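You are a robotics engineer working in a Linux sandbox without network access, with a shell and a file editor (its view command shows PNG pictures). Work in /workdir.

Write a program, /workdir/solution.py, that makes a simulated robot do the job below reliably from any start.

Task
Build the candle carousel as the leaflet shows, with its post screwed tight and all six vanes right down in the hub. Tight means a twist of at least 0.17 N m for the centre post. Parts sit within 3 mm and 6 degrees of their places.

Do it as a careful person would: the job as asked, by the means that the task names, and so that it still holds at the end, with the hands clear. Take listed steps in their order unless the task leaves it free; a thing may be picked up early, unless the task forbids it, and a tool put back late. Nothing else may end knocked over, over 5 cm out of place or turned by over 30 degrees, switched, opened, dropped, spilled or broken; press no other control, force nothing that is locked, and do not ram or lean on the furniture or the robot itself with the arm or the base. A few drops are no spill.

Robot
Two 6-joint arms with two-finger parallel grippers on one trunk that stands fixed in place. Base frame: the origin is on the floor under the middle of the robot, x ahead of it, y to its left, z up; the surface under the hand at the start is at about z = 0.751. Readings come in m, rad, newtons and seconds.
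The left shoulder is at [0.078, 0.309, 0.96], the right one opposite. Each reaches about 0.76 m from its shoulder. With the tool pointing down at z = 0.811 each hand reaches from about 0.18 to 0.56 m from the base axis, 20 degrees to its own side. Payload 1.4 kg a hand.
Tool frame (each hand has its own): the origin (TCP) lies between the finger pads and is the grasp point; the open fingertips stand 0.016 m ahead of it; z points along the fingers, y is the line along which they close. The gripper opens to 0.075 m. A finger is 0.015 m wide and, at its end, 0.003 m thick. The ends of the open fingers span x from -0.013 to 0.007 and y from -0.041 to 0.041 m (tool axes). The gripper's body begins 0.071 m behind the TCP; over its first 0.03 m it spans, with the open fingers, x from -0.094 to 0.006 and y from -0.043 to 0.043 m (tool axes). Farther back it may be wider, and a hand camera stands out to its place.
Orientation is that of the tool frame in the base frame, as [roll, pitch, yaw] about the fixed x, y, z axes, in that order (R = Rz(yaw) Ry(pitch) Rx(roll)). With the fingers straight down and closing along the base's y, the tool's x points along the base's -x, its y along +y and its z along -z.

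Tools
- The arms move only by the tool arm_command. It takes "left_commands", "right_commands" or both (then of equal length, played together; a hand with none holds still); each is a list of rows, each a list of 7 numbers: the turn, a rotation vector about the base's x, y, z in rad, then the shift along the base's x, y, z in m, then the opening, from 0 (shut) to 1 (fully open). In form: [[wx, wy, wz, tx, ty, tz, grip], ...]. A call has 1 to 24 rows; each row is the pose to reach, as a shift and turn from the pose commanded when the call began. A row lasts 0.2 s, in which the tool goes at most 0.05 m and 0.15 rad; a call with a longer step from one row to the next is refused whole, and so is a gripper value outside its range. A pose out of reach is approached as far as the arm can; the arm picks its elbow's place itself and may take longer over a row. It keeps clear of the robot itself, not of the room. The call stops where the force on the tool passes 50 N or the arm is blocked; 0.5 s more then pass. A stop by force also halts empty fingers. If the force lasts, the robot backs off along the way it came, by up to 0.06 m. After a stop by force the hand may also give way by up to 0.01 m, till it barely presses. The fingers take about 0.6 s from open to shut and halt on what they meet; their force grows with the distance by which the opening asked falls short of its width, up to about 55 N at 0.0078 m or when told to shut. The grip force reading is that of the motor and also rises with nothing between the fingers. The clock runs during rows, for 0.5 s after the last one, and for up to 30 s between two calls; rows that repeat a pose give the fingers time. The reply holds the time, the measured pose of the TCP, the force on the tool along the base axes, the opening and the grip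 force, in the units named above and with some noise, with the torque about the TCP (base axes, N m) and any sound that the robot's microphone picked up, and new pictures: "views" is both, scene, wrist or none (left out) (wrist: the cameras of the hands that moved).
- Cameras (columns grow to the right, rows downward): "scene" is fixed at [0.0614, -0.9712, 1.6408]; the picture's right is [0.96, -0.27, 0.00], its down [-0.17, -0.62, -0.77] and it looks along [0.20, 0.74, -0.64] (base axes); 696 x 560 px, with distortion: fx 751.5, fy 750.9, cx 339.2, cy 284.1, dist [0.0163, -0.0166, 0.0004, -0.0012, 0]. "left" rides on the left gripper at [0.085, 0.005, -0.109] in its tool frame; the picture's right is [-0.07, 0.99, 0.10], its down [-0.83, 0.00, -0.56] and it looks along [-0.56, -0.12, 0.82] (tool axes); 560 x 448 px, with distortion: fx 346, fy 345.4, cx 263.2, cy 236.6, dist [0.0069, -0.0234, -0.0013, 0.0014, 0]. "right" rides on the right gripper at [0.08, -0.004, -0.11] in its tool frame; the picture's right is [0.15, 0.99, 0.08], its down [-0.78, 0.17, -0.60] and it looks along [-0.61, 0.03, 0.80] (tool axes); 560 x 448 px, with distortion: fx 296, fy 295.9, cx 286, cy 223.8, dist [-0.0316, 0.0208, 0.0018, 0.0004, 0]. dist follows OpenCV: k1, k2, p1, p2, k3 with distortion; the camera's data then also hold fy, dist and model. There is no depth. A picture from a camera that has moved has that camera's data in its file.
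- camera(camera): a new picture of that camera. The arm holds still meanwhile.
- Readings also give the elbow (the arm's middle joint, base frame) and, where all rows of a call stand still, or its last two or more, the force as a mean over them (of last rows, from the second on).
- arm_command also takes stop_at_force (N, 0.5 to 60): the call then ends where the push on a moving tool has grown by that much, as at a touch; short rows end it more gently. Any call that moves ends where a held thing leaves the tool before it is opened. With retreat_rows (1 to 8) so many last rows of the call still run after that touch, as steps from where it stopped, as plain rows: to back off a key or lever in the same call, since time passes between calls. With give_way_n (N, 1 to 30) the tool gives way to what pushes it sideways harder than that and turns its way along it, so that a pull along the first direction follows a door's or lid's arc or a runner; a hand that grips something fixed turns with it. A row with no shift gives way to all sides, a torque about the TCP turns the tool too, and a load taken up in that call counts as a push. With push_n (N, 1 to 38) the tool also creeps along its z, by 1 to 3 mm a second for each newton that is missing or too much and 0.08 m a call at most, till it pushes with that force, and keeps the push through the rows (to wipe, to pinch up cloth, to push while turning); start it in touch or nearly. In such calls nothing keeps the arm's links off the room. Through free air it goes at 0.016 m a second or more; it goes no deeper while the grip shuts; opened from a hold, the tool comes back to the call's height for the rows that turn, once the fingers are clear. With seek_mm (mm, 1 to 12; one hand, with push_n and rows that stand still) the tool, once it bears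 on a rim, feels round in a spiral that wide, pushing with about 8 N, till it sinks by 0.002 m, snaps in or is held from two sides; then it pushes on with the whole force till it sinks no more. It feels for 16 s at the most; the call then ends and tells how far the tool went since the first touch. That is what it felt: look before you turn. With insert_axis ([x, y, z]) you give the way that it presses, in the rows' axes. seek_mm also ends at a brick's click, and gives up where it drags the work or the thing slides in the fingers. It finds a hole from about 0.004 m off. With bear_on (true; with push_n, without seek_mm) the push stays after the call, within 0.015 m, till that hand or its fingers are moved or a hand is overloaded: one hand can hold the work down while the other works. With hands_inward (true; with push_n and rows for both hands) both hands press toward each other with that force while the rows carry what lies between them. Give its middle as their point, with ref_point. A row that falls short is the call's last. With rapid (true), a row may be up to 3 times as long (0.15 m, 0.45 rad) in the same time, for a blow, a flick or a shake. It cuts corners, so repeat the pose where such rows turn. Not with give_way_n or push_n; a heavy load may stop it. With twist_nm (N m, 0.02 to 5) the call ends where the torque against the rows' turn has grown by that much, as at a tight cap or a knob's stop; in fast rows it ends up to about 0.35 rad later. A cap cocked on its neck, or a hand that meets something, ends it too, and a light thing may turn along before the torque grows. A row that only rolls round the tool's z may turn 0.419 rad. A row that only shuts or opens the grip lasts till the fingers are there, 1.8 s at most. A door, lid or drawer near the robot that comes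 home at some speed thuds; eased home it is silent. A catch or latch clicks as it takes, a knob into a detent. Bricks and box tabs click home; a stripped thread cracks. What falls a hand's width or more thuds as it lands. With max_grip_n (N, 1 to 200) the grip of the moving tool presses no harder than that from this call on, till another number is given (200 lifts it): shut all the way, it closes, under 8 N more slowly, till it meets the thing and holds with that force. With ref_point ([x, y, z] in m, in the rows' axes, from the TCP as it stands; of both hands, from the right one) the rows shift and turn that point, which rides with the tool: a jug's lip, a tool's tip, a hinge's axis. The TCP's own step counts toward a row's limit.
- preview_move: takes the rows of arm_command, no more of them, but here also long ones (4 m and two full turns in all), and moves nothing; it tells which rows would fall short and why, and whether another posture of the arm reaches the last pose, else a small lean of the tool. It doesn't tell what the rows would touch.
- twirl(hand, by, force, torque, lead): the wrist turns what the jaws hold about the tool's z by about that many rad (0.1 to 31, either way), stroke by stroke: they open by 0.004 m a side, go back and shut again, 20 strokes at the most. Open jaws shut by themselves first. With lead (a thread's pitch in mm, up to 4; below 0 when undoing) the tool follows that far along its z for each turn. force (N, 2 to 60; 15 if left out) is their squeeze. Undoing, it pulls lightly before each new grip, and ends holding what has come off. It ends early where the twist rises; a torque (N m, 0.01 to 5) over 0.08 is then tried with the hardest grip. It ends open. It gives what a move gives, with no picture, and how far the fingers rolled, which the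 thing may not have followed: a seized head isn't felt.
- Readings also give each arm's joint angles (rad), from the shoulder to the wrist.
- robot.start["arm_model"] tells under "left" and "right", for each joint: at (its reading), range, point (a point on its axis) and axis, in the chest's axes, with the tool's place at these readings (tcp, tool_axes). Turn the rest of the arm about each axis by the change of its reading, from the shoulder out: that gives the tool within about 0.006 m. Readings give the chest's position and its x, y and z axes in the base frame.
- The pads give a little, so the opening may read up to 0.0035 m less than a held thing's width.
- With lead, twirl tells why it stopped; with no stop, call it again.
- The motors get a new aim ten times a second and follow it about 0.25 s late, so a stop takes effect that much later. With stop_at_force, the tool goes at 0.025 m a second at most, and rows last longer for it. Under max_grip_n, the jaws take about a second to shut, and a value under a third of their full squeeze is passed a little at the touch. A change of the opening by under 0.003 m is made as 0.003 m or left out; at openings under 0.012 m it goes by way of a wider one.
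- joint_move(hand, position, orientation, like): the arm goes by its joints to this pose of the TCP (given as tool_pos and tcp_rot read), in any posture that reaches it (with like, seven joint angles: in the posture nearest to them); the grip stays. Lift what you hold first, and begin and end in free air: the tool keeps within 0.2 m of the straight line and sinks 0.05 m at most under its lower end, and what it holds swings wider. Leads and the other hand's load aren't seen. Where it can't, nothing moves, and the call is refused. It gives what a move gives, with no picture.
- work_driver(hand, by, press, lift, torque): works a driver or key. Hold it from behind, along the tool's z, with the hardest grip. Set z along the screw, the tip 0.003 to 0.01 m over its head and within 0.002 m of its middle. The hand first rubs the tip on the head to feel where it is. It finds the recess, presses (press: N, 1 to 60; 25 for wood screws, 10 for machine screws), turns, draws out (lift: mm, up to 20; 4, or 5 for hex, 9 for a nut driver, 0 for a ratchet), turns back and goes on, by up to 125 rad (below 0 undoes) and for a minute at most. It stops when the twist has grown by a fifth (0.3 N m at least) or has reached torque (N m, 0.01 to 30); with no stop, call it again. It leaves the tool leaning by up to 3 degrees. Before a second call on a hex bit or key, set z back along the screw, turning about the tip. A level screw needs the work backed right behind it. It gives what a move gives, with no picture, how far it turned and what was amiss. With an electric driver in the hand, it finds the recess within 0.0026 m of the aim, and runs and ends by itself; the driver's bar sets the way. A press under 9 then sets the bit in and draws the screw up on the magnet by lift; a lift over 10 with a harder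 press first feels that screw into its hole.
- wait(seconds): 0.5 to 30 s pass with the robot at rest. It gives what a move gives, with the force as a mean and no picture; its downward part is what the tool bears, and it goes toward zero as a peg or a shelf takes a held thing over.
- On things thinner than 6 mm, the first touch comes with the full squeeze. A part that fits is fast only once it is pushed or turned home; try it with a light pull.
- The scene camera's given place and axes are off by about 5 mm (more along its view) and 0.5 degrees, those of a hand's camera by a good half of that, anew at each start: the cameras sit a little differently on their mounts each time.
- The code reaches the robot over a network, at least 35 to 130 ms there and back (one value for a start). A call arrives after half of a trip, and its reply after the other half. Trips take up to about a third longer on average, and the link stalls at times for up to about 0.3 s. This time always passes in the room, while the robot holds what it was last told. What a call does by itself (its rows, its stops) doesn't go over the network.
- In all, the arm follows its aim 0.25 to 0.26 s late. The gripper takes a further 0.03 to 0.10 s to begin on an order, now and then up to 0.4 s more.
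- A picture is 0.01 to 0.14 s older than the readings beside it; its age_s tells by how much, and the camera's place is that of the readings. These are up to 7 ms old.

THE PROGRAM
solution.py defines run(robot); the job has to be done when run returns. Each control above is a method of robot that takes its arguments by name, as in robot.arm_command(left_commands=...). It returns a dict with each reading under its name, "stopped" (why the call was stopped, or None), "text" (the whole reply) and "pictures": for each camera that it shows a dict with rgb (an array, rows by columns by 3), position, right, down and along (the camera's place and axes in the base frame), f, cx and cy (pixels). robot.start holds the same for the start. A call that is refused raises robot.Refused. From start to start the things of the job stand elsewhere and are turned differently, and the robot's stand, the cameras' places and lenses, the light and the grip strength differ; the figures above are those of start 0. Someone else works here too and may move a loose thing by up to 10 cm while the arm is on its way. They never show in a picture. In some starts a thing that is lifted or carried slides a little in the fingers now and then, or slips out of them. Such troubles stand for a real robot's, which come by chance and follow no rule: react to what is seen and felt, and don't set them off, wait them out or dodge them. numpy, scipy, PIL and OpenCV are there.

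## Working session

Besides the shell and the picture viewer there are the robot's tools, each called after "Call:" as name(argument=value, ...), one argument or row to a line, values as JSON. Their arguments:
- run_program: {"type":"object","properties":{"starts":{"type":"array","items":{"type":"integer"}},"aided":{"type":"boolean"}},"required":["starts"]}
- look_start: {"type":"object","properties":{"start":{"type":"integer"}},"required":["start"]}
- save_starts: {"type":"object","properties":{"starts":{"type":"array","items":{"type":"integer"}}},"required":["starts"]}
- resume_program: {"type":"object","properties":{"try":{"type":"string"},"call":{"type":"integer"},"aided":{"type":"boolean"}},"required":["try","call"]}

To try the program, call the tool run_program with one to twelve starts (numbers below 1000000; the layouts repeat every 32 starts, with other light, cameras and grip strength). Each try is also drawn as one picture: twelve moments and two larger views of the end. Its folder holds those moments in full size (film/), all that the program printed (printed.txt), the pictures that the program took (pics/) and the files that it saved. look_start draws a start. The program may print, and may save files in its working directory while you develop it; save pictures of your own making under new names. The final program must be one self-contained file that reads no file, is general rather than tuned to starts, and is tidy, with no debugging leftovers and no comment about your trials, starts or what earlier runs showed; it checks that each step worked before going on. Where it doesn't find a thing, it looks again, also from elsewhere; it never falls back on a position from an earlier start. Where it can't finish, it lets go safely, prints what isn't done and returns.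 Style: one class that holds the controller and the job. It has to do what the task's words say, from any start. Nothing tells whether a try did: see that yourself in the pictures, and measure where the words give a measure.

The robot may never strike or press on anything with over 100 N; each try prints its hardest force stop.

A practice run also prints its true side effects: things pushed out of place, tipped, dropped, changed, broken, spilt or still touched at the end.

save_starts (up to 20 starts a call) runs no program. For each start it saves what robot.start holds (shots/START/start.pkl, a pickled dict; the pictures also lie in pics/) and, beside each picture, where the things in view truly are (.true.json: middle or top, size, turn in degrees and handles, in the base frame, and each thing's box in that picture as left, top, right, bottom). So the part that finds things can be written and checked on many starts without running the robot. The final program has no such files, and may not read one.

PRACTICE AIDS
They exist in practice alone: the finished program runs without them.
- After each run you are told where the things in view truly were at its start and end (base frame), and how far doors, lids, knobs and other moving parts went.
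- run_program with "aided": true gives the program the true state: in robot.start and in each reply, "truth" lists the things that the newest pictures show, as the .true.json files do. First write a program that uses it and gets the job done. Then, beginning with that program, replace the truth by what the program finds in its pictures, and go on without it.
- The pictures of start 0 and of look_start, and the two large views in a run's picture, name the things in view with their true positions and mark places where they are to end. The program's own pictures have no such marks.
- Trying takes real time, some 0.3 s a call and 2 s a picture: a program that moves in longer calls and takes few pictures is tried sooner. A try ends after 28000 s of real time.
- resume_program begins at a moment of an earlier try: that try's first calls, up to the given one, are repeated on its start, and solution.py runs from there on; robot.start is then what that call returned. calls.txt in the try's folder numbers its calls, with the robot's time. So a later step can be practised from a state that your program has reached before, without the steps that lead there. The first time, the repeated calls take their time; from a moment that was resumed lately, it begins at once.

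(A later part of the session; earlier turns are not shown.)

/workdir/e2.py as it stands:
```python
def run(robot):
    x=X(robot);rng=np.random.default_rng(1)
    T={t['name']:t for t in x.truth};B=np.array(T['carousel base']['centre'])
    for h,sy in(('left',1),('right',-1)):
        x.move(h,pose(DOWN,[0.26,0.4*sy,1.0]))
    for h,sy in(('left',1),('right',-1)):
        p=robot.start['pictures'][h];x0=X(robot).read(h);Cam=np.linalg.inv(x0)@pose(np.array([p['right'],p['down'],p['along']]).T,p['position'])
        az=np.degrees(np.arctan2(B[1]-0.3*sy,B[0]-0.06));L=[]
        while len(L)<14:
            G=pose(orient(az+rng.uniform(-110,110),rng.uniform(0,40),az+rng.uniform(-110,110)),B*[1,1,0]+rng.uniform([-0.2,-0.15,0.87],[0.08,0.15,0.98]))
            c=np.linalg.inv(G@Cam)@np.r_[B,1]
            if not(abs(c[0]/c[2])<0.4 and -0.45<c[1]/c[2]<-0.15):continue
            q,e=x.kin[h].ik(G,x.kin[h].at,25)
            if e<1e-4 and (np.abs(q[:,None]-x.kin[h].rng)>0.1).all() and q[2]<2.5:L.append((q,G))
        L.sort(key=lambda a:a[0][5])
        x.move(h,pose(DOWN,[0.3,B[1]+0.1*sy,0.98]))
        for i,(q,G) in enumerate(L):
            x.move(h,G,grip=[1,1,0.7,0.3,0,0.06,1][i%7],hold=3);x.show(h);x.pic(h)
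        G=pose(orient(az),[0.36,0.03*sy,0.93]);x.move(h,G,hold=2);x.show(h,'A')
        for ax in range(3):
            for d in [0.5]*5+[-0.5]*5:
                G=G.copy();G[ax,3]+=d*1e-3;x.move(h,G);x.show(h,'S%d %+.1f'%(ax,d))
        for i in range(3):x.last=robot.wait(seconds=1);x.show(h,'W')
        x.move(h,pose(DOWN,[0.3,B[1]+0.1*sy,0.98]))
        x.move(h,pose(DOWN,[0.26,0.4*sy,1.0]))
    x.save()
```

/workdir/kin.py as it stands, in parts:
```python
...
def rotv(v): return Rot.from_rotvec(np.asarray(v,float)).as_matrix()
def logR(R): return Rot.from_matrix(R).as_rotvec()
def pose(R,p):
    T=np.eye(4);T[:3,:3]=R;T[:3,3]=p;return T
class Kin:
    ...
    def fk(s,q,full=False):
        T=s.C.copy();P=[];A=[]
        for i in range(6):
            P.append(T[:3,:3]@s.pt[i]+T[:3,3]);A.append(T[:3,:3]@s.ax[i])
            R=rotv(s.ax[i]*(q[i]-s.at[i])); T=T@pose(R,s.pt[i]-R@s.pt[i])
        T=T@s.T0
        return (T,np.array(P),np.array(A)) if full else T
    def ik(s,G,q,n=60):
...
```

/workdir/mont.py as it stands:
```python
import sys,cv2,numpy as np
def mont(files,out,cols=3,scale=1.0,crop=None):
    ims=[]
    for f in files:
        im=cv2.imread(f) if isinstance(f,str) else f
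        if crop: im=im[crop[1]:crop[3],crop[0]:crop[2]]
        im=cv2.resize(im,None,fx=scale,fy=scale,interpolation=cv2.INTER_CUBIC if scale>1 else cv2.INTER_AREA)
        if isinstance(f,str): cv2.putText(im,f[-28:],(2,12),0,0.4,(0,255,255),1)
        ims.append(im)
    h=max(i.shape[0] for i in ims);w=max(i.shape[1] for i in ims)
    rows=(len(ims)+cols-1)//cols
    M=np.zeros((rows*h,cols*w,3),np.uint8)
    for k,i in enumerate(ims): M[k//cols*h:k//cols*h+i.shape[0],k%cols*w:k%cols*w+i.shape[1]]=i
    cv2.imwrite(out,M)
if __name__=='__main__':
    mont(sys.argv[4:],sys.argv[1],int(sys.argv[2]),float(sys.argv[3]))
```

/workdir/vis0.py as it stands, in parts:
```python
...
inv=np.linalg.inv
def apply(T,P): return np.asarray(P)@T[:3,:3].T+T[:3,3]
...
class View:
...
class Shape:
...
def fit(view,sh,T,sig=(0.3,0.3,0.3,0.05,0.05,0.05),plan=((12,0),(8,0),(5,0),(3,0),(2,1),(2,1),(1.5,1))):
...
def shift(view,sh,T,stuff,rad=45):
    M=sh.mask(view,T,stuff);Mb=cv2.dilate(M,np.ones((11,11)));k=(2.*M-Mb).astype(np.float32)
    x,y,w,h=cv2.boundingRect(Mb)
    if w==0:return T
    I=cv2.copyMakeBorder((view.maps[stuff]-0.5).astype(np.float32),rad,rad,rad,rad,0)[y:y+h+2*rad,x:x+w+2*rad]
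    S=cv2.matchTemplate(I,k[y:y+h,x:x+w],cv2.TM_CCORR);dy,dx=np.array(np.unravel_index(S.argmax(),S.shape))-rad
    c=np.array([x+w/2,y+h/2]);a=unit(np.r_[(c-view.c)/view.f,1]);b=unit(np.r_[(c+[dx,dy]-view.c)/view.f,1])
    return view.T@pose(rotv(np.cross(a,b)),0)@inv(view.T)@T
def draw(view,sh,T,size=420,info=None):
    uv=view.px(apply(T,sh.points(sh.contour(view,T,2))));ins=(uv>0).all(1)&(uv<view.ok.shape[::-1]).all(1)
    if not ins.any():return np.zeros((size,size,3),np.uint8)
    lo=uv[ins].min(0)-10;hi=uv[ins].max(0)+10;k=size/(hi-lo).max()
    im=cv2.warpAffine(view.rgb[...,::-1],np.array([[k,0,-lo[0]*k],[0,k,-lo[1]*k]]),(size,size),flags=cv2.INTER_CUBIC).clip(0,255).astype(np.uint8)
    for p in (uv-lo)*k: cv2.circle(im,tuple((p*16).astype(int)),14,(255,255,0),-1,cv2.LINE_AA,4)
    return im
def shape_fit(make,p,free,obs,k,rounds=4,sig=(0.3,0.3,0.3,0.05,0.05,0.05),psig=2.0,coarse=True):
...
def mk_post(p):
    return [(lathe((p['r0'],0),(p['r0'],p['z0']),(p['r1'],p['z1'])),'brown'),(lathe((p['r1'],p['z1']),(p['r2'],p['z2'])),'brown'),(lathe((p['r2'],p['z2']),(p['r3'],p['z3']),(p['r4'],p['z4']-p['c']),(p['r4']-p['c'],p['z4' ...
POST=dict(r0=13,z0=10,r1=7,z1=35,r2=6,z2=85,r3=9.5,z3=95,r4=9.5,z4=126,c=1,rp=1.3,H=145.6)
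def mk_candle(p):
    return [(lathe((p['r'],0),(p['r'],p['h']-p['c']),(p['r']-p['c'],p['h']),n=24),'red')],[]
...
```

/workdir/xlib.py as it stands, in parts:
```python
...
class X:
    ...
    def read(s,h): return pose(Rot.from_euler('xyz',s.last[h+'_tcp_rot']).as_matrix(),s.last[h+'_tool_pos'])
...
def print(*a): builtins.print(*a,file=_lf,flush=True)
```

```bash
cd /workdir; cat > f7.py <<'E'
from vis0 import *
from mont import mont
S=pickle.load(open('shots/0/start.pkl','rb'));K=Kin(S,'right');dq=np.radians([0.2,-0.6,1.8,-3,-0.7,1.7])
def V(run,i):
    l=pickle.load(open(f'runs/{run}_start0/log.pkl','rb'))[i];r=l['read'];h='right';v=View(l['pic'])
    T=pose(Rot.from_euler('xyz',r[h+'_tcp_rot']).as_matrix(),r[h+'_tool_pos']);q=K.ik(T,np.array(r[h+'_joint angles'])[[0,1,3,4,5,6]])[0]
    v.T=K.fk(q+dq)@pose(rotv(np.radians([-0.1,-0.5,0])),[.0021,.0006,-.0013])@inv(T)@v.T;return v
k=1.12e-3;p=dict(r0=13,z0=6,r1=6.8,z1=26,r2=6.4,z2=80,r3=10.4,z3=93,r4=10.4,z4=124,c=1,rp=1.5,H=145.6)
sh=Shape(*mk_post(p),k=k);obs=[];T0=pose(np.eye(3),[0.493,-0.36,0.7625]);sig=(0.3,0.3,0.001,0.05,0.05,0.05)
for r,i in [('003',16),('003',17),('003',18),('003',19),('007',0),('007',1)]:
    v=V(r,i);obs.append([v,fit(v,sh,shift(v,sh,T0,'brown'),sig)[0]])
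p=shape_fit(mk_post,p,[f for f in POST if f not in('z4','H')],obs,k,5,sig,4,False);sh=Shape(*mk_post(p),k=k)
for v,T in obs: print((T[:3,3]-T0[:3,3])*1e3,(apply(T,[0,0,.139])-apply(T0,[0,0,.139]))*1e3,np.degrees(logR(T[:3,:3]@T0[:3,:3].T)))
ims=[draw(v,sh,T,560) for v,T in obs[-2:]]
p=dict(r=6,h=70,c=1);sh=Shape(*mk_candle(p),k=k);v=V('003',15)
for c in[[0.345,-0.229],[0.347,-0.281],[0.349,-0.332],[0.351,-0.384]]:
    T0=pose(np.eye(3),c+[0.7667]);T,I=fit(v,sh,T0,(0.01,0.01,0.001,0.002,0.002,0.002));print((T[:3,3]-T0[:3,3])*1e3,I['good'])
ims.append(draw(v,sh,T,560))
mont(ims,'v/a.png',3)
E
python3 f7.py
```

```text
r0=13.19(0.06) z0=5.82(0.38) r1=6.93(0.05) z1=24.56(0.34) r2=6.66(0.06) z2=77.38(0.38) r3=10.86(0.09) z3=90.22(0.38) r4=10.96(0.10) c=3.24(0.27) rp=1.58(0.03)
res [0.12 0.12 0.12 0.08 0.11 0.11]
[  7.184   2.368 -10.723] [  6.395   2.753 -10.726] [-0.16  -0.325  0.433]
[ 7.281  3.153 -7.593] [ 5.591  3.099 -7.603] [ 0.021 -0.697  0.201]
[  7.776   4.363 -11.441] [  4.691   4.161 -11.476] [ 0.076 -1.272  0.658]
[  7.71    3.869 -11.128] [  4.676   3.952 -11.161] [-0.042 -1.25   0.689]
[  8.07    4.14  -11.022] [  4.174   4.417 -11.077] [-0.128 -1.605  0.928]
[ 5.902  5.991 -9.357] [ 1.822  6.317 -9.418] [-0.159 -1.68   1.7  ]
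[-1.928 -0.947 -1.076] 0.46464646464646464
[-2.131  0.894 -0.884] 0.5465116279069767
[-2.059  2.224 -1.561] 0.5348837209302325
[3.76  0.848 0.674] 0.6153846153846154
```

View /workdir/v/a.png

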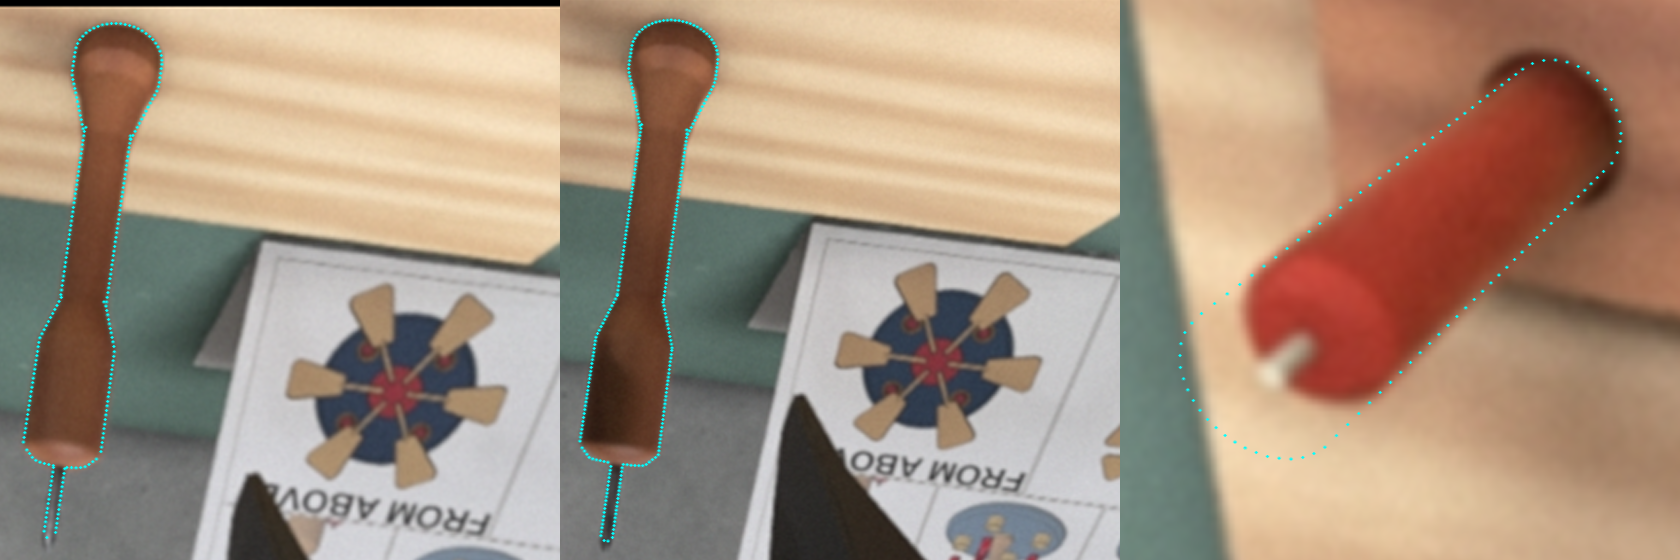

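```bash
cd /workdir; cat > src/a_geom.py <<'E'
"""Builds the candle carousel: post, four candles, hub and six vanes, in the leaflet's order.

Every part is found by fitting its outline to the hand cameras' pictures. The arms first
calibrate themselves on the carousel's base; from then on all poses are true ones, in metres
in the robot's base frame. The parts' own measures are in millimetres at their smallest size.
"""
from types import SimpleNamespace as Record

import cv2
import numpy as np
from numpy.linalg import inv, norm
from scipy.optimize import least_squares
from scipy.spatial import ConvexHull
from scipy.spatial.transform import Rotation

DEG = np.pi / 180
MM = 1e-3
X, Y, Z = np.eye(3)


# ---------------------------------------------------------------- poses

def pose(turn=(0, 0, 0), place=(0, 0, 0)):
    """4 x 4 poses from rotation vectors and places (one or many)."""
    turn, place = np.broadcast_arrays(np.asarray(turn, float), np.asarray(place, float))
    T = np.zeros(turn.shape[:-1] + (4, 4))
    T[..., :3, :3] = Rotation.from_rotvec(turn.reshape(-1, 3).copy()).as_matrix().reshape(turn.shape + (3,))
    T[..., :3, 3] = place
    T[..., 3, 3] = 1
    return T


def shift(by):
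    return pose(place=by)


def frame(place, z, x):
    """The pose at this place with this z axis, its x axis as near to x as can be."""
    T = shift(place)
    T[:3, 2] = unit(z)
    T[:3, 1] = unit(np.cross(z, x))
    T[:3, 0] = np.cross(T[:3, 1], T[:3, 2])
    return T


def about(point, turn):
    """A turn about an axis through this point."""
    return pose(turn, point) @ shift(-np.asarray(point))


def twist(T):
    """Rotation vector and place of a pose, as six numbers."""
    return np.concatenate([Rotation.from_matrix(T[..., :3, :3]).as_rotvec(), T[..., :3, 3]], -1)


def between(A, B, parts):
    """Poses on the straight way from A to B."""
    parts = np.asarray(parts)[:, None]
    T = pose(parts * twist(B @ inv(A))[:3]) @ A
    T[:, :3, 3] = A[:3, 3] + parts * (B[:3, 3] - A[:3, 3])
    return T


def apply(T, points):
    return np.asarray(points) @ T[:3, :3].T + T[:3, 3]


def unit(v):
    return v / np.maximum(norm(v, axis=-1, keepdims=True), 1e-12)


def heading(v):
    return np.arctan2(v[..., 1], v[..., 0])


def angle(a, b):
    return np.arccos(np.clip((unit(a) * unit(b)).sum(-1), -1, 1))


def wrap(a, period=2 * np.pi):
    return (a + period / 2) % period - period / 2


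def grid(*axes):
    """All combinations of the values, one per row."""
    return np.stack(np.meshgrid(*axes, indexing="ij"), -1).reshape(-1, len(axes)).astype(float)


# ---------------------------------------------------------------- the arm

SHOULDER_OUT, UPPER_ARM, WRIST_LINK = 0.02, 0.264, 0.074
FOREARM, FOREARM_BEND = np.hypot(0.245, 0.06), np.arctan2(0.06, 0.245)
WRIST_TO_TCP = np.array([0.044, 0, 0.1663])
TOOL_AHEAD = pose(Y * np.pi / 2)
JOINT_LOW = np.array([-2.5, -1.53, 0.035, -1.535, -1.535, -2.059])
JOINT_HIGH = np.array([2.5, 2.05, 3.05, 1.535, 1.535, 2.059])
OPEN = 0.075


def forward(shoulder, q):
    """Tool pose, and the places of elbow, wrist pitch joint and wrist, for joint angles."""
    q = np.asarray(q)[..., None]
    out = np.cos(q[..., 0, :]) * X + np.sin(q[..., 0, :]) * Y
    upper = q[..., 1, :]
    fore = upper + q[..., 2, :] - FOREARM_BEND
    last = upper + q[..., 2, :] + q[..., 3, :]
    elbow = shoulder + SHOULDER_OUT * out + UPPER_ARM * (np.sin(upper) * out + np.cos(upper) * Z)
    knuckle = elbow + FOREARM * (np.sin(fore) * out + np.cos(fore) * Z)
    wrist = knuckle + WRIST_LINK * (np.sin(last) * out + np.cos(last) * Z)
    T = (pose(q[..., 0, :] * Z, wrist) @ pose((last - np.pi / 2) * Y) @ pose(q[..., 4, :] * Z)
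         @ pose(q[..., 5, :] * X) @ TOOL_AHEAD @ shift(WRIST_TO_TCP))
    return T, elbow, knuckle, wrist


def inverse(shoulder, T):
    """Joint angles for tool poses, and how far they stay from the arm's limits (below 0: out of reach)."""
    wrist = T[..., :3, 3] - T[..., :3, :3] @ WRIST_TO_TCP - shoulder
    swing = heading(wrist)
    R = pose(-swing[..., None] * Z) @ T @ TOOL_AHEAD.T
    pitch = np.arctan2(-R[..., 2, 0], R[..., 0, 0])
    side = np.arcsin(np.clip(R[..., 1, 0], -1, 1))
    roll = np.arctan2(-R[..., 1, 2], R[..., 1, 1])
    out = norm(wrist[..., :2], axis=-1) - SHOULDER_OUT - WRIST_LINK * np.cos(pitch)
    up = wrist[..., 2] + WRIST_LINK * np.sin(pitch)
    stretch = (out ** 2 + up ** 2 - UPPER_ARM ** 2 - FOREARM ** 2) / (2 * UPPER_ARM * FOREARM)
    bend = np.arccos(np.clip(stretch, -1, 1))
    upper = np.arctan2(out, up) - np.arctan2(FOREARM * np.sin(bend), UPPER_ARM + FOREARM * np.cos(bend))
    elbow = bend + FOREARM_BEND
    q = np.stack([swing, upper, elbow, pitch + np.pi / 2 - upper - elbow, side, roll], -1)
    slack = np.minimum(q - JOINT_LOW, JOINT_HIGH - q).min(-1)
    return q, np.minimum(slack, 1.5 * (0.96 - stretch))


E
cat > src/b_shapes.py <<'E'
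# ---------------------------------------------------------------- shapes

BASE_R, BASE_TOP, WASHER_TOP, STUD_TOP = 70, 14, 17.3, 31.2
CUP_TOP, CUP_R, CUP_BORE = 27.8, 9.77, 7.15
CUPS = 48.05 * unit(np.array([[1., 1, 0], [-1, 1, 0], [-1, -1, 0], [1, -1, 0]]))
POST_R, POST_TOP, PIN_TOP = 10.4, 118, 145.6
CANDLE_R, CANDLE_TOP = 6, 68
HUB_R, HUB_TOP, SLOT_R = 24, 24, 15.45
STEM_HALF, TAB_DEPTH, BLADE_END = 5.8, 22.8, 81.35


def ring(radius, z, centre=(0, 0), count=32):
    a = np.arange(count) * 2 * np.pi / count
    return np.c_[centre[0] + radius * np.cos(a), centre[1] + radius * np.sin(a), np.full(count, z)]


def lathe(*profile, centre=(0, 0), count=32):
    return np.vstack([ring(radius, z, centre, count) for radius, z in profile])


def make_shape(pieces, marks=(), scale=MM):
    """A shape from convex pieces (corners, stuff) and flat marks on them (corners, stuff, sign).

    A mark's sign is 1 where the stuff lies inside it and -1 where it lies around it.
    """
    items = [Record(corners=c * scale, stuff=stuff, sign=1) for c, stuff in pieces]
    for item in items:
        item.planes = np.unique(ConvexHull(item.corners).equations.round(6), axis=0)
        item.centre = (item.corners.min(0) + item.corners.max(0)) / 2
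        item.radius = norm(item.corners - item.centre, axis=1).max()
    return Record(pieces=items, marks=[Record(corners=c * scale, stuff=s, sign=g) for c, s, g in marks])


def part_shapes(scale):
    """The shapes of the carousel's parts at this scale (metres per nominal millimetre)."""
    cups = [(lathe((CUP_R, BASE_TOP), (CUP_R, CUP_TOP), centre=c), "brass") for c in CUPS]
    rims = [(ring(r, CUP_TOP, c), "brass", sign) for c in CUPS for r, sign in ((CUP_R, 1), (CUP_BORE, -1))]
    disc = lathe((BASE_R, 0), (BASE_R, 8.5), (65, 13.4), count=72)
    washer = lathe((12.55, BASE_TOP), (12.55, WASHER_TOP))
    post = [(lathe((12.8, 0), (12.8, 5.6), (6.6, 23.5)), "brown"),
            (lathe((6.6, 23.5), (6.4, 74)), "brown"),
            (lathe((6.4, 74), (POST_R, 86), (POST_R, POST_TOP - 2.5), (8, POST_TOP)), "brown"),
            (lathe((1.5, POST_TOP), (1.5, PIN_TOP), count=8), None)]
    candle = lathe((CANDLE_R, 0), (CANDLE_R, CANDLE_TOP - 1), (CANDLE_R - 1, CANDLE_TOP), count=24)
    hub = lathe((HUB_R - .8, 0), (HUB_R, .8), (HUB_R, HUB_TOP - .8), (HUB_R - .8, HUB_TOP), count=60)
    slot = grid([SLOT_R - 5.25, SLOT_R + 5.25], [-2.33, 2.33], [HUB_TOP])
    slots = [(apply(pose(k * 60 * DEG * Z), slot), "red", -1) for k in range(6)]
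    corner = np.linspace(104.6, 0, 7) * DEG
    half = np.vstack([[31.6, 10.27], np.c_[BLADE_END - 7.4 + 7.4 * np.cos(corner), 13.66 + 7.4 * np.sin(corner)]])
    blade = np.array([[x, y * side, z] for x, y in half for side in (-1, 1) for z in (-1, 1)])
    vane = [apply(pose(30 * DEG * X), blade), grid([-4.65, 36], [-1.9, 1.9], [-STEM_HALF, STEM_HALF]),
            grid([-4.65, 4.65], [-1.9, 1.9], [-TAB_DEPTH, STEM_HALF])]
    return {"base": make_shape([(disc, "blue"), (washer, "brass")] + cups, rims, scale),
            "post": make_shape(post, (), scale),
            "candle": make_shape([(candle, "red")], (), scale),
            "hub": make_shape([(hub, "red")], slots, scale),
            "vane": make_shape([(corners, "pale") for corners in vane], (), scale)}


def gripper_shape(opening):
    """Fingers and body of a gripper, in its tool frame."""
    cuts = np.array([[[5.3, 0, 16], [5.3, 2.6, 16], [-6.7, 0, 16], [-6.7, 2.6, 16]],
                     [[4.8, 0, -11], [4.8, 8.4, -11], [-29.5, .5, -11], [-29.5, 8.4, -11]],
                     [[6.2, 3, -58], [6.2, 26.2, -58], [-80, 6.4, -58], [-80, 26.2, -58]]]) + Y * opening / MM / 2
    fingers = [(cuts[k:k + 2].reshape(-1, 3) * [1, side, 1], "dark") for k in (0, 1) for side in (-1, 1)]
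    wide = max(45, opening / MM / 2 + 30)
    return make_shape(fingers + [(grid([-95, 9], [-wide, wide], [-92, -57]), None),
                                 (grid([-72, -16], [-28, 28], [-200, -92]), None)])


E
cat > src/c_vision.py <<'E'
# ---------------------------------------------------------------- pictures

ROUGH = ((12, False), (8, False), (5, False), (3, False), (2, True), (1.5, True))
CLOSE = ROUGH[1:]
FINE = ROUGH[3:]


def step(x):
    return 0.5 + 0.5 * np.tanh(x / 2)


def colour_maps(rgb, white):
    """How much each pixel looks like each stuff, from 0 to 1."""
    logs = np.log(cv2.GaussianBlur(rgb, (0, 0), 0.8) / white + 6)
    warm, yellow, light = logs[..., 0] - logs[..., 1], logs[..., 1] - logs[..., 2], logs.max(2)
    return {"red": step((warm - 0.55 - 0.5 * yellow) / 0.06),
            "blue": step((-yellow - 0.15) / 0.04),
            "brass": step((yellow - 0.4) / 0.08) * step((0.6 * yellow - warm) / 0.05),
            "brown": step((warm - 0.3) / 0.04) * step((yellow - 0.15) / 0.04),
            "pale": (step((yellow - 0.1) / 0.03) * step((warm + 0.04) / 0.03) * step((light - 4.5) / 0.1)
                     * step((0.8 * yellow + 0.04 - warm) / 0.03)),
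            "dark": np.clip(5 - light, 0, 1.2)}


def camera_pose(picture):
    return frame(picture["position"], np.array(picture["along"]), np.array(picture["right"]))


def make_view(picture, white=np.ones(3, np.float32)):
    """A picture freed of its lens distortion, with its colour maps and its camera's pose."""
    focal = np.array([picture["f"], picture.get("fy", picture["f"])])
    centre = np.array([picture["cx"], picture["cy"]])
    K = np.array([[focal[0], 0, centre[0]], [0, focal[1], centre[1]], [0, 0, 1]])
    height, width = picture["rgb"].shape[:2]
    dist = np.array(picture.get("dist", np.zeros(5)), float)
    u, v = cv2.initUndistortRectifyMap(K, dist, None, K, (width, height), cv2.CV_32FC1)
    rgb = cv2.remap(np.asarray(picture["rgb"], np.float32), u, v, cv2.INTER_CUBIC,
                    borderMode=cv2.BORDER_REPLICATE).clip(0, 255)
    valid = ((u > 1) & (u < width - 2) & (v > 1) & (v < height - 2)).astype(np.float32)
    return Record(rgb=rgb, valid=valid, focal=focal, centre=centre, T=camera_pose(picture),
                  maps=colour_maps(rgb, white), hands=[])


def project(view, points):
    p = apply(inv(view.T), points)
    return p[..., :2] / np.maximum(p[..., 2:], 0.005) * view.focal + view.centre


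def rays(view, pixels):
    flat = (np.asarray(pixels) - view.centre) / view.focal
    return unit(np.concatenate([flat, np.ones_like(flat[..., :1])], -1)) @ view.T[:3, :3].T


def on_level(view, pixels, z):
    """Where the pixels' rays meet the height z."""
    ray = rays(view, pixels)
    return view.T[:3, 3] + ray * (z - view.T[2, 3]) / np.minimum(ray[..., 2:], -1e-3)


def sample(image, pixels):
    pixels = pixels.astype(np.float32)
    return cv2.remap(image, pixels[..., 0], pixels[..., 1], cv2.INTER_LINEAR)


def silhouette(view, things, stuff=False):
    """Mask of the things in the picture; with stuff, only where that stuff shows."""
    mask = np.zeros(view.valid.shape, np.uint8)
    for thing in things:
        for piece in thing.shape.pieces:
            corners = apply(thing.T, piece.corners)
            if apply(inv(view.T), corners)[:, 2].max() > 0.01:
                hull = cv2.convexHull((project(view, corners).clip(-2e4, 2e4) * 16).astype(np.int32))
                cv2.fillConvexPoly(mask, hull, int(stuff in (False, piece.stuff)), shift=4)
    return mask


def first_hit(piece, eye, ends, swell=0.0):
    """How far along the ways from eye to ends (1: at the end) each enters the piece; inf where it misses."""
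    way = ends - eye
    hit = np.full(len(way), np.inf)
    near = norm(np.cross(unit(way), piece.centre - eye), axis=1) < piece.radius + 2 * swell
    if near.any():
        slope = way[near] @ piece.planes[:, :3].T + 1e-15
        part = (swell - piece.planes[:, :3] @ eye - piece.planes[:, 3]) / slope
        enter, leave = np.where(slope < 0, part, 0).max(1), np.where(slope > 0, part, np.inf).min(1)
        hit[near] = np.where(enter < leave, enter, np.inf)
    return hit


def outline(view, thing, others, gap):
    """Points on the thing's visible edges (in its own frame), their picture normals and their items."""
    items = thing.shape.pieces + thing.shape.marks
    points, normals, owner = [np.zeros((0, 3))], [np.zeros((0, 2))], [np.zeros(0, int)]
    for k, item in enumerate(items):
        if item.stuff is None:
            continue
        pixels = project(view, apply(thing.T, item.corners))
        a = cv2.convexHull(pixels.astype(np.float32), returnPoints=False)[:, 0]
        b = np.roll(a, -1)
        length = norm(pixels[b] - pixels[a], axis=1)
        along, ends = unit(pixels[b] - pixels[a]), np.cumsum(length)
        at = np.arange(gap / 2, min(ends[-1], 2500), gap)
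        before, side, after = (np.searchsorted(ends, (at + d) % max(ends[-1], 1e-9)) for d in (-1.5, 0, 1.5))
        straight = (along[before] * along[after]).sum(1) > 0.7
        at, side = at[straight], side[straight]
        part = ((ends[side] - at) / length[side])[:, None]
        points.append(item.corners[a[side]] * part + item.corners[b[side]] * (1 - part))
        normals.append(along[side, ::-1] * [1, -1])
        owner.append(np.full(len(at), k))
    points, normals, owner = np.vstack(points), np.vstack(normals), np.concatenate(owner)
    camera = inv(thing.T) @ view.T
    eye = camera[:3, 3]
    far = norm(points - eye, axis=1)
    beside = points + normals @ camera[:3, :2].T * (2 * far / view.focal[0])[:, None]
    keep = np.ones(len(points), bool)
    for k, piece in enumerate(thing.shape.pieces):
        alike = np.array([item.stuff == piece.stuff for item in items])[owner]
        covered = first_hit(piece, eye, points) < 1 - 0.4 * MM / far
        merged = first_hit(piece, eye, beside) < np.where(alike, np.inf, 1 - 4 * MM / far)
        keep &= (owner == k) | ~(covered | merged & (owner < len(thing.shape.pieces)))
    total = max(keep.sum(), 1)
    for other in others:
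        into = inv(other.T) @ thing.T
        start, ends = apply(into, eye), apply(into, points)
        for piece in other.shape.pieces:
            keep &= first_hit(piece, start, ends, 0.8 * MM) > 1 - 2 * MM / far
    return points[keep], normals[keep], owner[keep], total


def find_edges(view, thing, others, reach, sharp):
    """Seeks each outline point's edge across the outline: by the stuff's colour map or, sharp, by any contrast."""
    points, normals, owner, total = outline(view, thing, others + view.hands, 2 if sharp else 3)
    if len(points) == 0:
        return Record(points=points, normals=normals, pixels=normals, weight=np.zeros(0), total=total)
    items = thing.shape.pieces + thing.shape.marks
    pixels = project(view, apply(thing.T, points))
    offsets = np.arange(-reach - 3, reach + 3.01, 0.5)
    lines = pixels[:, None] + offsets[:, None] * normals[:, None]
    stuff = np.zeros(lines.shape[:2])
    for k in np.unique(owner):
        stuff[owner == k] = items[k].sign * sample(view.maps[items[k].stuff], lines[owner == k])
    count = len(offsets) - 12
    score = sum(stuff[:, 6 - j:6 - j + count] - stuff[:, 6 + j:6 + j + count] for j in (2, 4, 6)) / 3
    weight = np.clip((score.max(1) - 0.2) / 0.4, 0, 1)
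    if sharp:
        rgb = sum(sample(view.rgb, lines + d * normals[:, None, ::-1] * [1, -1]) for d in (-1, 0, 1)) / 3
        score = norm(rgb[:, 8:-4] + rgb[:, 7:-5] - rgb[:, 5:-7] - rgb[:, 4:-8], axis=2) / 2
        weight = np.clip((score.max(1) - 6) / 25, 0, 1) * (0.3 + 0.7 * weight)
    offsets, row = offsets[6:-6], np.arange(len(points))
    best = (score * np.exp(-0.35 * (offsets / reach) ** 2)).argmax(1)
    for _ in range(2):
        best = best.clip(1, count - 2)
        best += np.stack([score[row, best + d] for d in (-1, 0, 1)]).argmax(0) - 1
    weight = weight * ((best > 0) & (best < count - 1))
    best = best.clip(1, count - 2)
    left, top, right = (score[row, best + d] for d in (-1, 0, 1))
    offset = offsets[best] + 0.5 * np.clip(0.5 * (left - right) / np.minimum(left - 2 * top + right, -1e-6), -1, 1)
    seen = sample(view.valid, lines).min(1) > 0.99
    return Record(points=points[seen], normals=normals[seen], weight=weight[seen], total=total,
                  pixels=(pixels + offset[:, None] * normals)[seen])


def fit(views, things, others=(), passes=ROUGH, view_doubt=(0.4 * DEG, 1.5 * MM)):
    """Moves the things till their outlines lie on the pictures' edges.

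    Each thing's doubt (six spreads in its own frame) ties it to the pose it came with. The first
    view counts as exact; the others' cameras may give by view_doubt. Sets each thing's match (the
    share of its visible outline that found an edge), seen (the share that is visible) and spread.
    """
    views = [Record(**vars(view)) for view in views]
    bodies = list(things) + views[1:]
    anchors = [body.T for body in bodies]
    ties = np.concatenate([thing.doubt for thing in things] + [np.repeat(view_doubt, 3)] * (len(views) - 1)) ** -2.0
    for reach, sharp in passes:
        found = [(i, j, find_edges(view, thing, [o for o in [*things, *others] if o is not thing], reach, sharp))
                 for i, thing in enumerate(things) for j, view in enumerate(views)]
        for width in max(reach / 4, 0.5) * np.array([2, 1, 1]):
            H = np.diag(ties)
            g = ties * np.concatenate([twist(inv(body.T) @ anchor) for body, anchor in zip(bodies, anchors)])
            for i, j, edges in found:
                view = views[j]
                into = inv(view.T) @ things[i].T
                p = apply(into, edges.points)
                edges.miss = ((edges.pixels - p[:, :2] / p[:, 2:] * view.focal - view.centre) * edges.normals).sum(1)
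                pull = edges.normals * view.focal / p[:, 2:]
                pull = np.c_[pull, -(pull * p[:, :2]).sum(1) / p[:, 2]]
                J = np.zeros((len(p), len(ties)))
                J[:, 6 * i:6 * i + 6] = np.c_[np.cross(edges.points, pull @ into[:3, :3]), pull @ into[:3, :3]]
                if j:
                    column = 6 * (len(things) + j - 1)
                    J[:, column:column + 6] = -np.c_[np.cross(p, pull), pull]
                weight = edges.weight / (width ** 2 + edges.miss ** 2) / 3
                H += J.T @ (J * weight[:, None])
                g += J.T @ (weight * edges.miss)
            for body, change in zip(bodies, np.linalg.solve(H, g).reshape(-1, 6)):
                body.T = body.T @ pose(change[:3], change[3:])
    covariance = inv(H)
    for i, thing in enumerate(things):
        mine = [edges for k, _, edges in found if k == i]
        good = np.concatenate([(abs(edges.miss) < 1) & (edges.weight > 0.2) for edges in mine])
        thing.match = good.sum() / max(len(good), 12)
        thing.seen = max(len(edges.points) / edges.total for edges in mine)
        thing.spread = covariance[6 * i:6 * i + 6, 6 * i:6 * i + 6]
    return views


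def slide_onto(view, thing, stuff, reach):
    """Moves the thing across the picture, by up to reach pixels, onto the best patch of its stuff."""
    inner = silhouette(view, [thing], stuff)
    outer = cv2.dilate(inner, np.ones((11, 11), np.uint8))
    x, y, w, h = cv2.boundingRect(outer)
    if w == 0:
        return
    evidence = (view.maps[stuff] - 0.5) * view.valid * (1 - silhouette(view, view.hands))
    evidence = np.pad(evidence.astype(np.float32), reach)[y:y + h + 2 * reach, x:x + w + 2 * reach]
    score = cv2.matchTemplate(evidence, (2.0 * inner - outer).astype(np.float32)[y:y + h, x:x + w], cv2.TM_CCORR)
    middle = np.array([x + w / 2, y + h / 2])
    old, new = rays(view, [middle, middle + cv2.minMaxLoc(score)[3] - reach])
    thing.T = about(view.T[:3, 3], np.cross(old, new)) @ thing.T


def doubt(lean, turn, across, along=None):
    """Spreads of a pose in its own frame, from degrees and millimetres; turn and along are about its z."""
    return np.array([lean * DEG, lean * DEG, turn * DEG, across * MM, across * MM, (along or across) * MM])


E
cat > core.py <<'E'
import glob
for _f in sorted(glob.glob('/workdir/src/[a-y]_*.py')): exec(compile(open(_f).read(),_f,'exec'))
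import pickle,time
from mont import mont
np.set_printoptions(precision=3,suppress=True,linewidth=170)
def draw(view,things,size=420,others=(),full=False,pad=12,text=None):
    U=[project(view,apply(t.T,outline(view,t,[o for o in [*things,*others] if o is not t]+view.hands,2)[0])) for t in things]
    uv=np.vstack(U+[np.zeros((0,2))]);ins=(uv>0).all(1)&(uv<view.valid.shape[::-1]).all(1)
    lo,hi=(np.zeros(2),np.array(view.valid.shape[::-1],float)) if full or not ins.any() else (uv[ins].min(0)-pad,uv[ins].max(0)+pad)
    k=size/(hi-lo).max()
    im=cv2.warpAffine(view.rgb[...,::-1],np.array([[k,0,-lo[0]*k],[0,k,-lo[1]*k]]),(size,int(size*0.8) if full else size),flags=cv2.INTER_CUBIC).clip(0,255).astype(np.uint8)
    for j,u in enumerate(U):
        for p in ((u-lo)*k).clip(-1e4,1e4): cv2.circle(im,tuple((p*16).astype(int)),11 if k>1.5 else 5,[(255,255,0),(255,0,255),(0,255,0)][j%3],-1,cv2.LINE_AA,4)
    if text:cv2.putText(im,text,(2,12),0,0.42,(0,0,0),3);cv2.putText(im,text,(2,12),0,0.42,(0,255,255),1)
    return im
E
python3 - <<'E'
from core import *
for st in (0,17):
  L=pickle.load(open(f'runs/005_start{st}/log.pkl','rb'))
  E=[]
  for l in L:
    h=l['cam'];r=l['read'];sh=np.array([0.06,0.3 if h=='left' else -0.3,0.96])
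    T=pose(Rotation.from_euler('xyz',r[h+'_tcp_rot']).as_rotvec(),r[h+'_tool_pos']);q,s=inverse(sh,T)
    j=np.array(r[h+'_joint angles'])[[0,1,3,4,5,6]]-[0,0,0,0,np.pi/2,0];j*=[-1,1,1,1,1,-1] if h=='left' else [1,1,1,1,-1,1]
    E.append(np.r_[q-j,np.abs(forward(sh,q)[0]-T).max(),twist(inv(T)@camera_pose(l['pic']))])
  E=np.array(E)*1e3;print(E[:14].mean(0),E[:14].std(0),E[14:,:6].mean(0))
v=make_view(L[1]['pic']);b=Record(shape=part_shapes(1.12e-3)['base'],T=pose(165*DEG*Z,[0.464,-0.008,0.758]),doubt=doubt(10,10,30))
t=time.time();slide_onto(v,b,'blue',45);fit([v],[b]);print(time.time()-t,b.match,b.seen,twist(b.T),np.sqrt(np.diag(b.spread))*1e3)
E
```

```text
[  -0.388   -0.392    0.48    -0.292    0.15    -0.132    0.    -378.42  -562.728 1552.662   84.915    5.448 -107.52 ] [0.661 1.48  2.295 1.701 0.955 1.044 0.    0.804 0.775 0.652 0.157 0.187 0.126] [ 0.011  0.19   0.221  0.009 -0.03  -0.376]
[   0.082    0.095    0.112    0.005   -0.27     0.243    0.    -529.799 -537.764 1579.387   81.158   13.007 -109.905] [0.632 1.003 1.358 1.432 0.737 1.28  0.    0.615 1.158 0.696 0.19  0.195 0.186] [-0.176 -0.082 -0.178  0.057 -0.343  0.112]
0.034754276275634766 0.847887323943662 1.0 [-0.027  0.025  2.822  0.462 -0.028  0.764] [2.188 2.409 1.624 0.116 0.121 0.239]
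```

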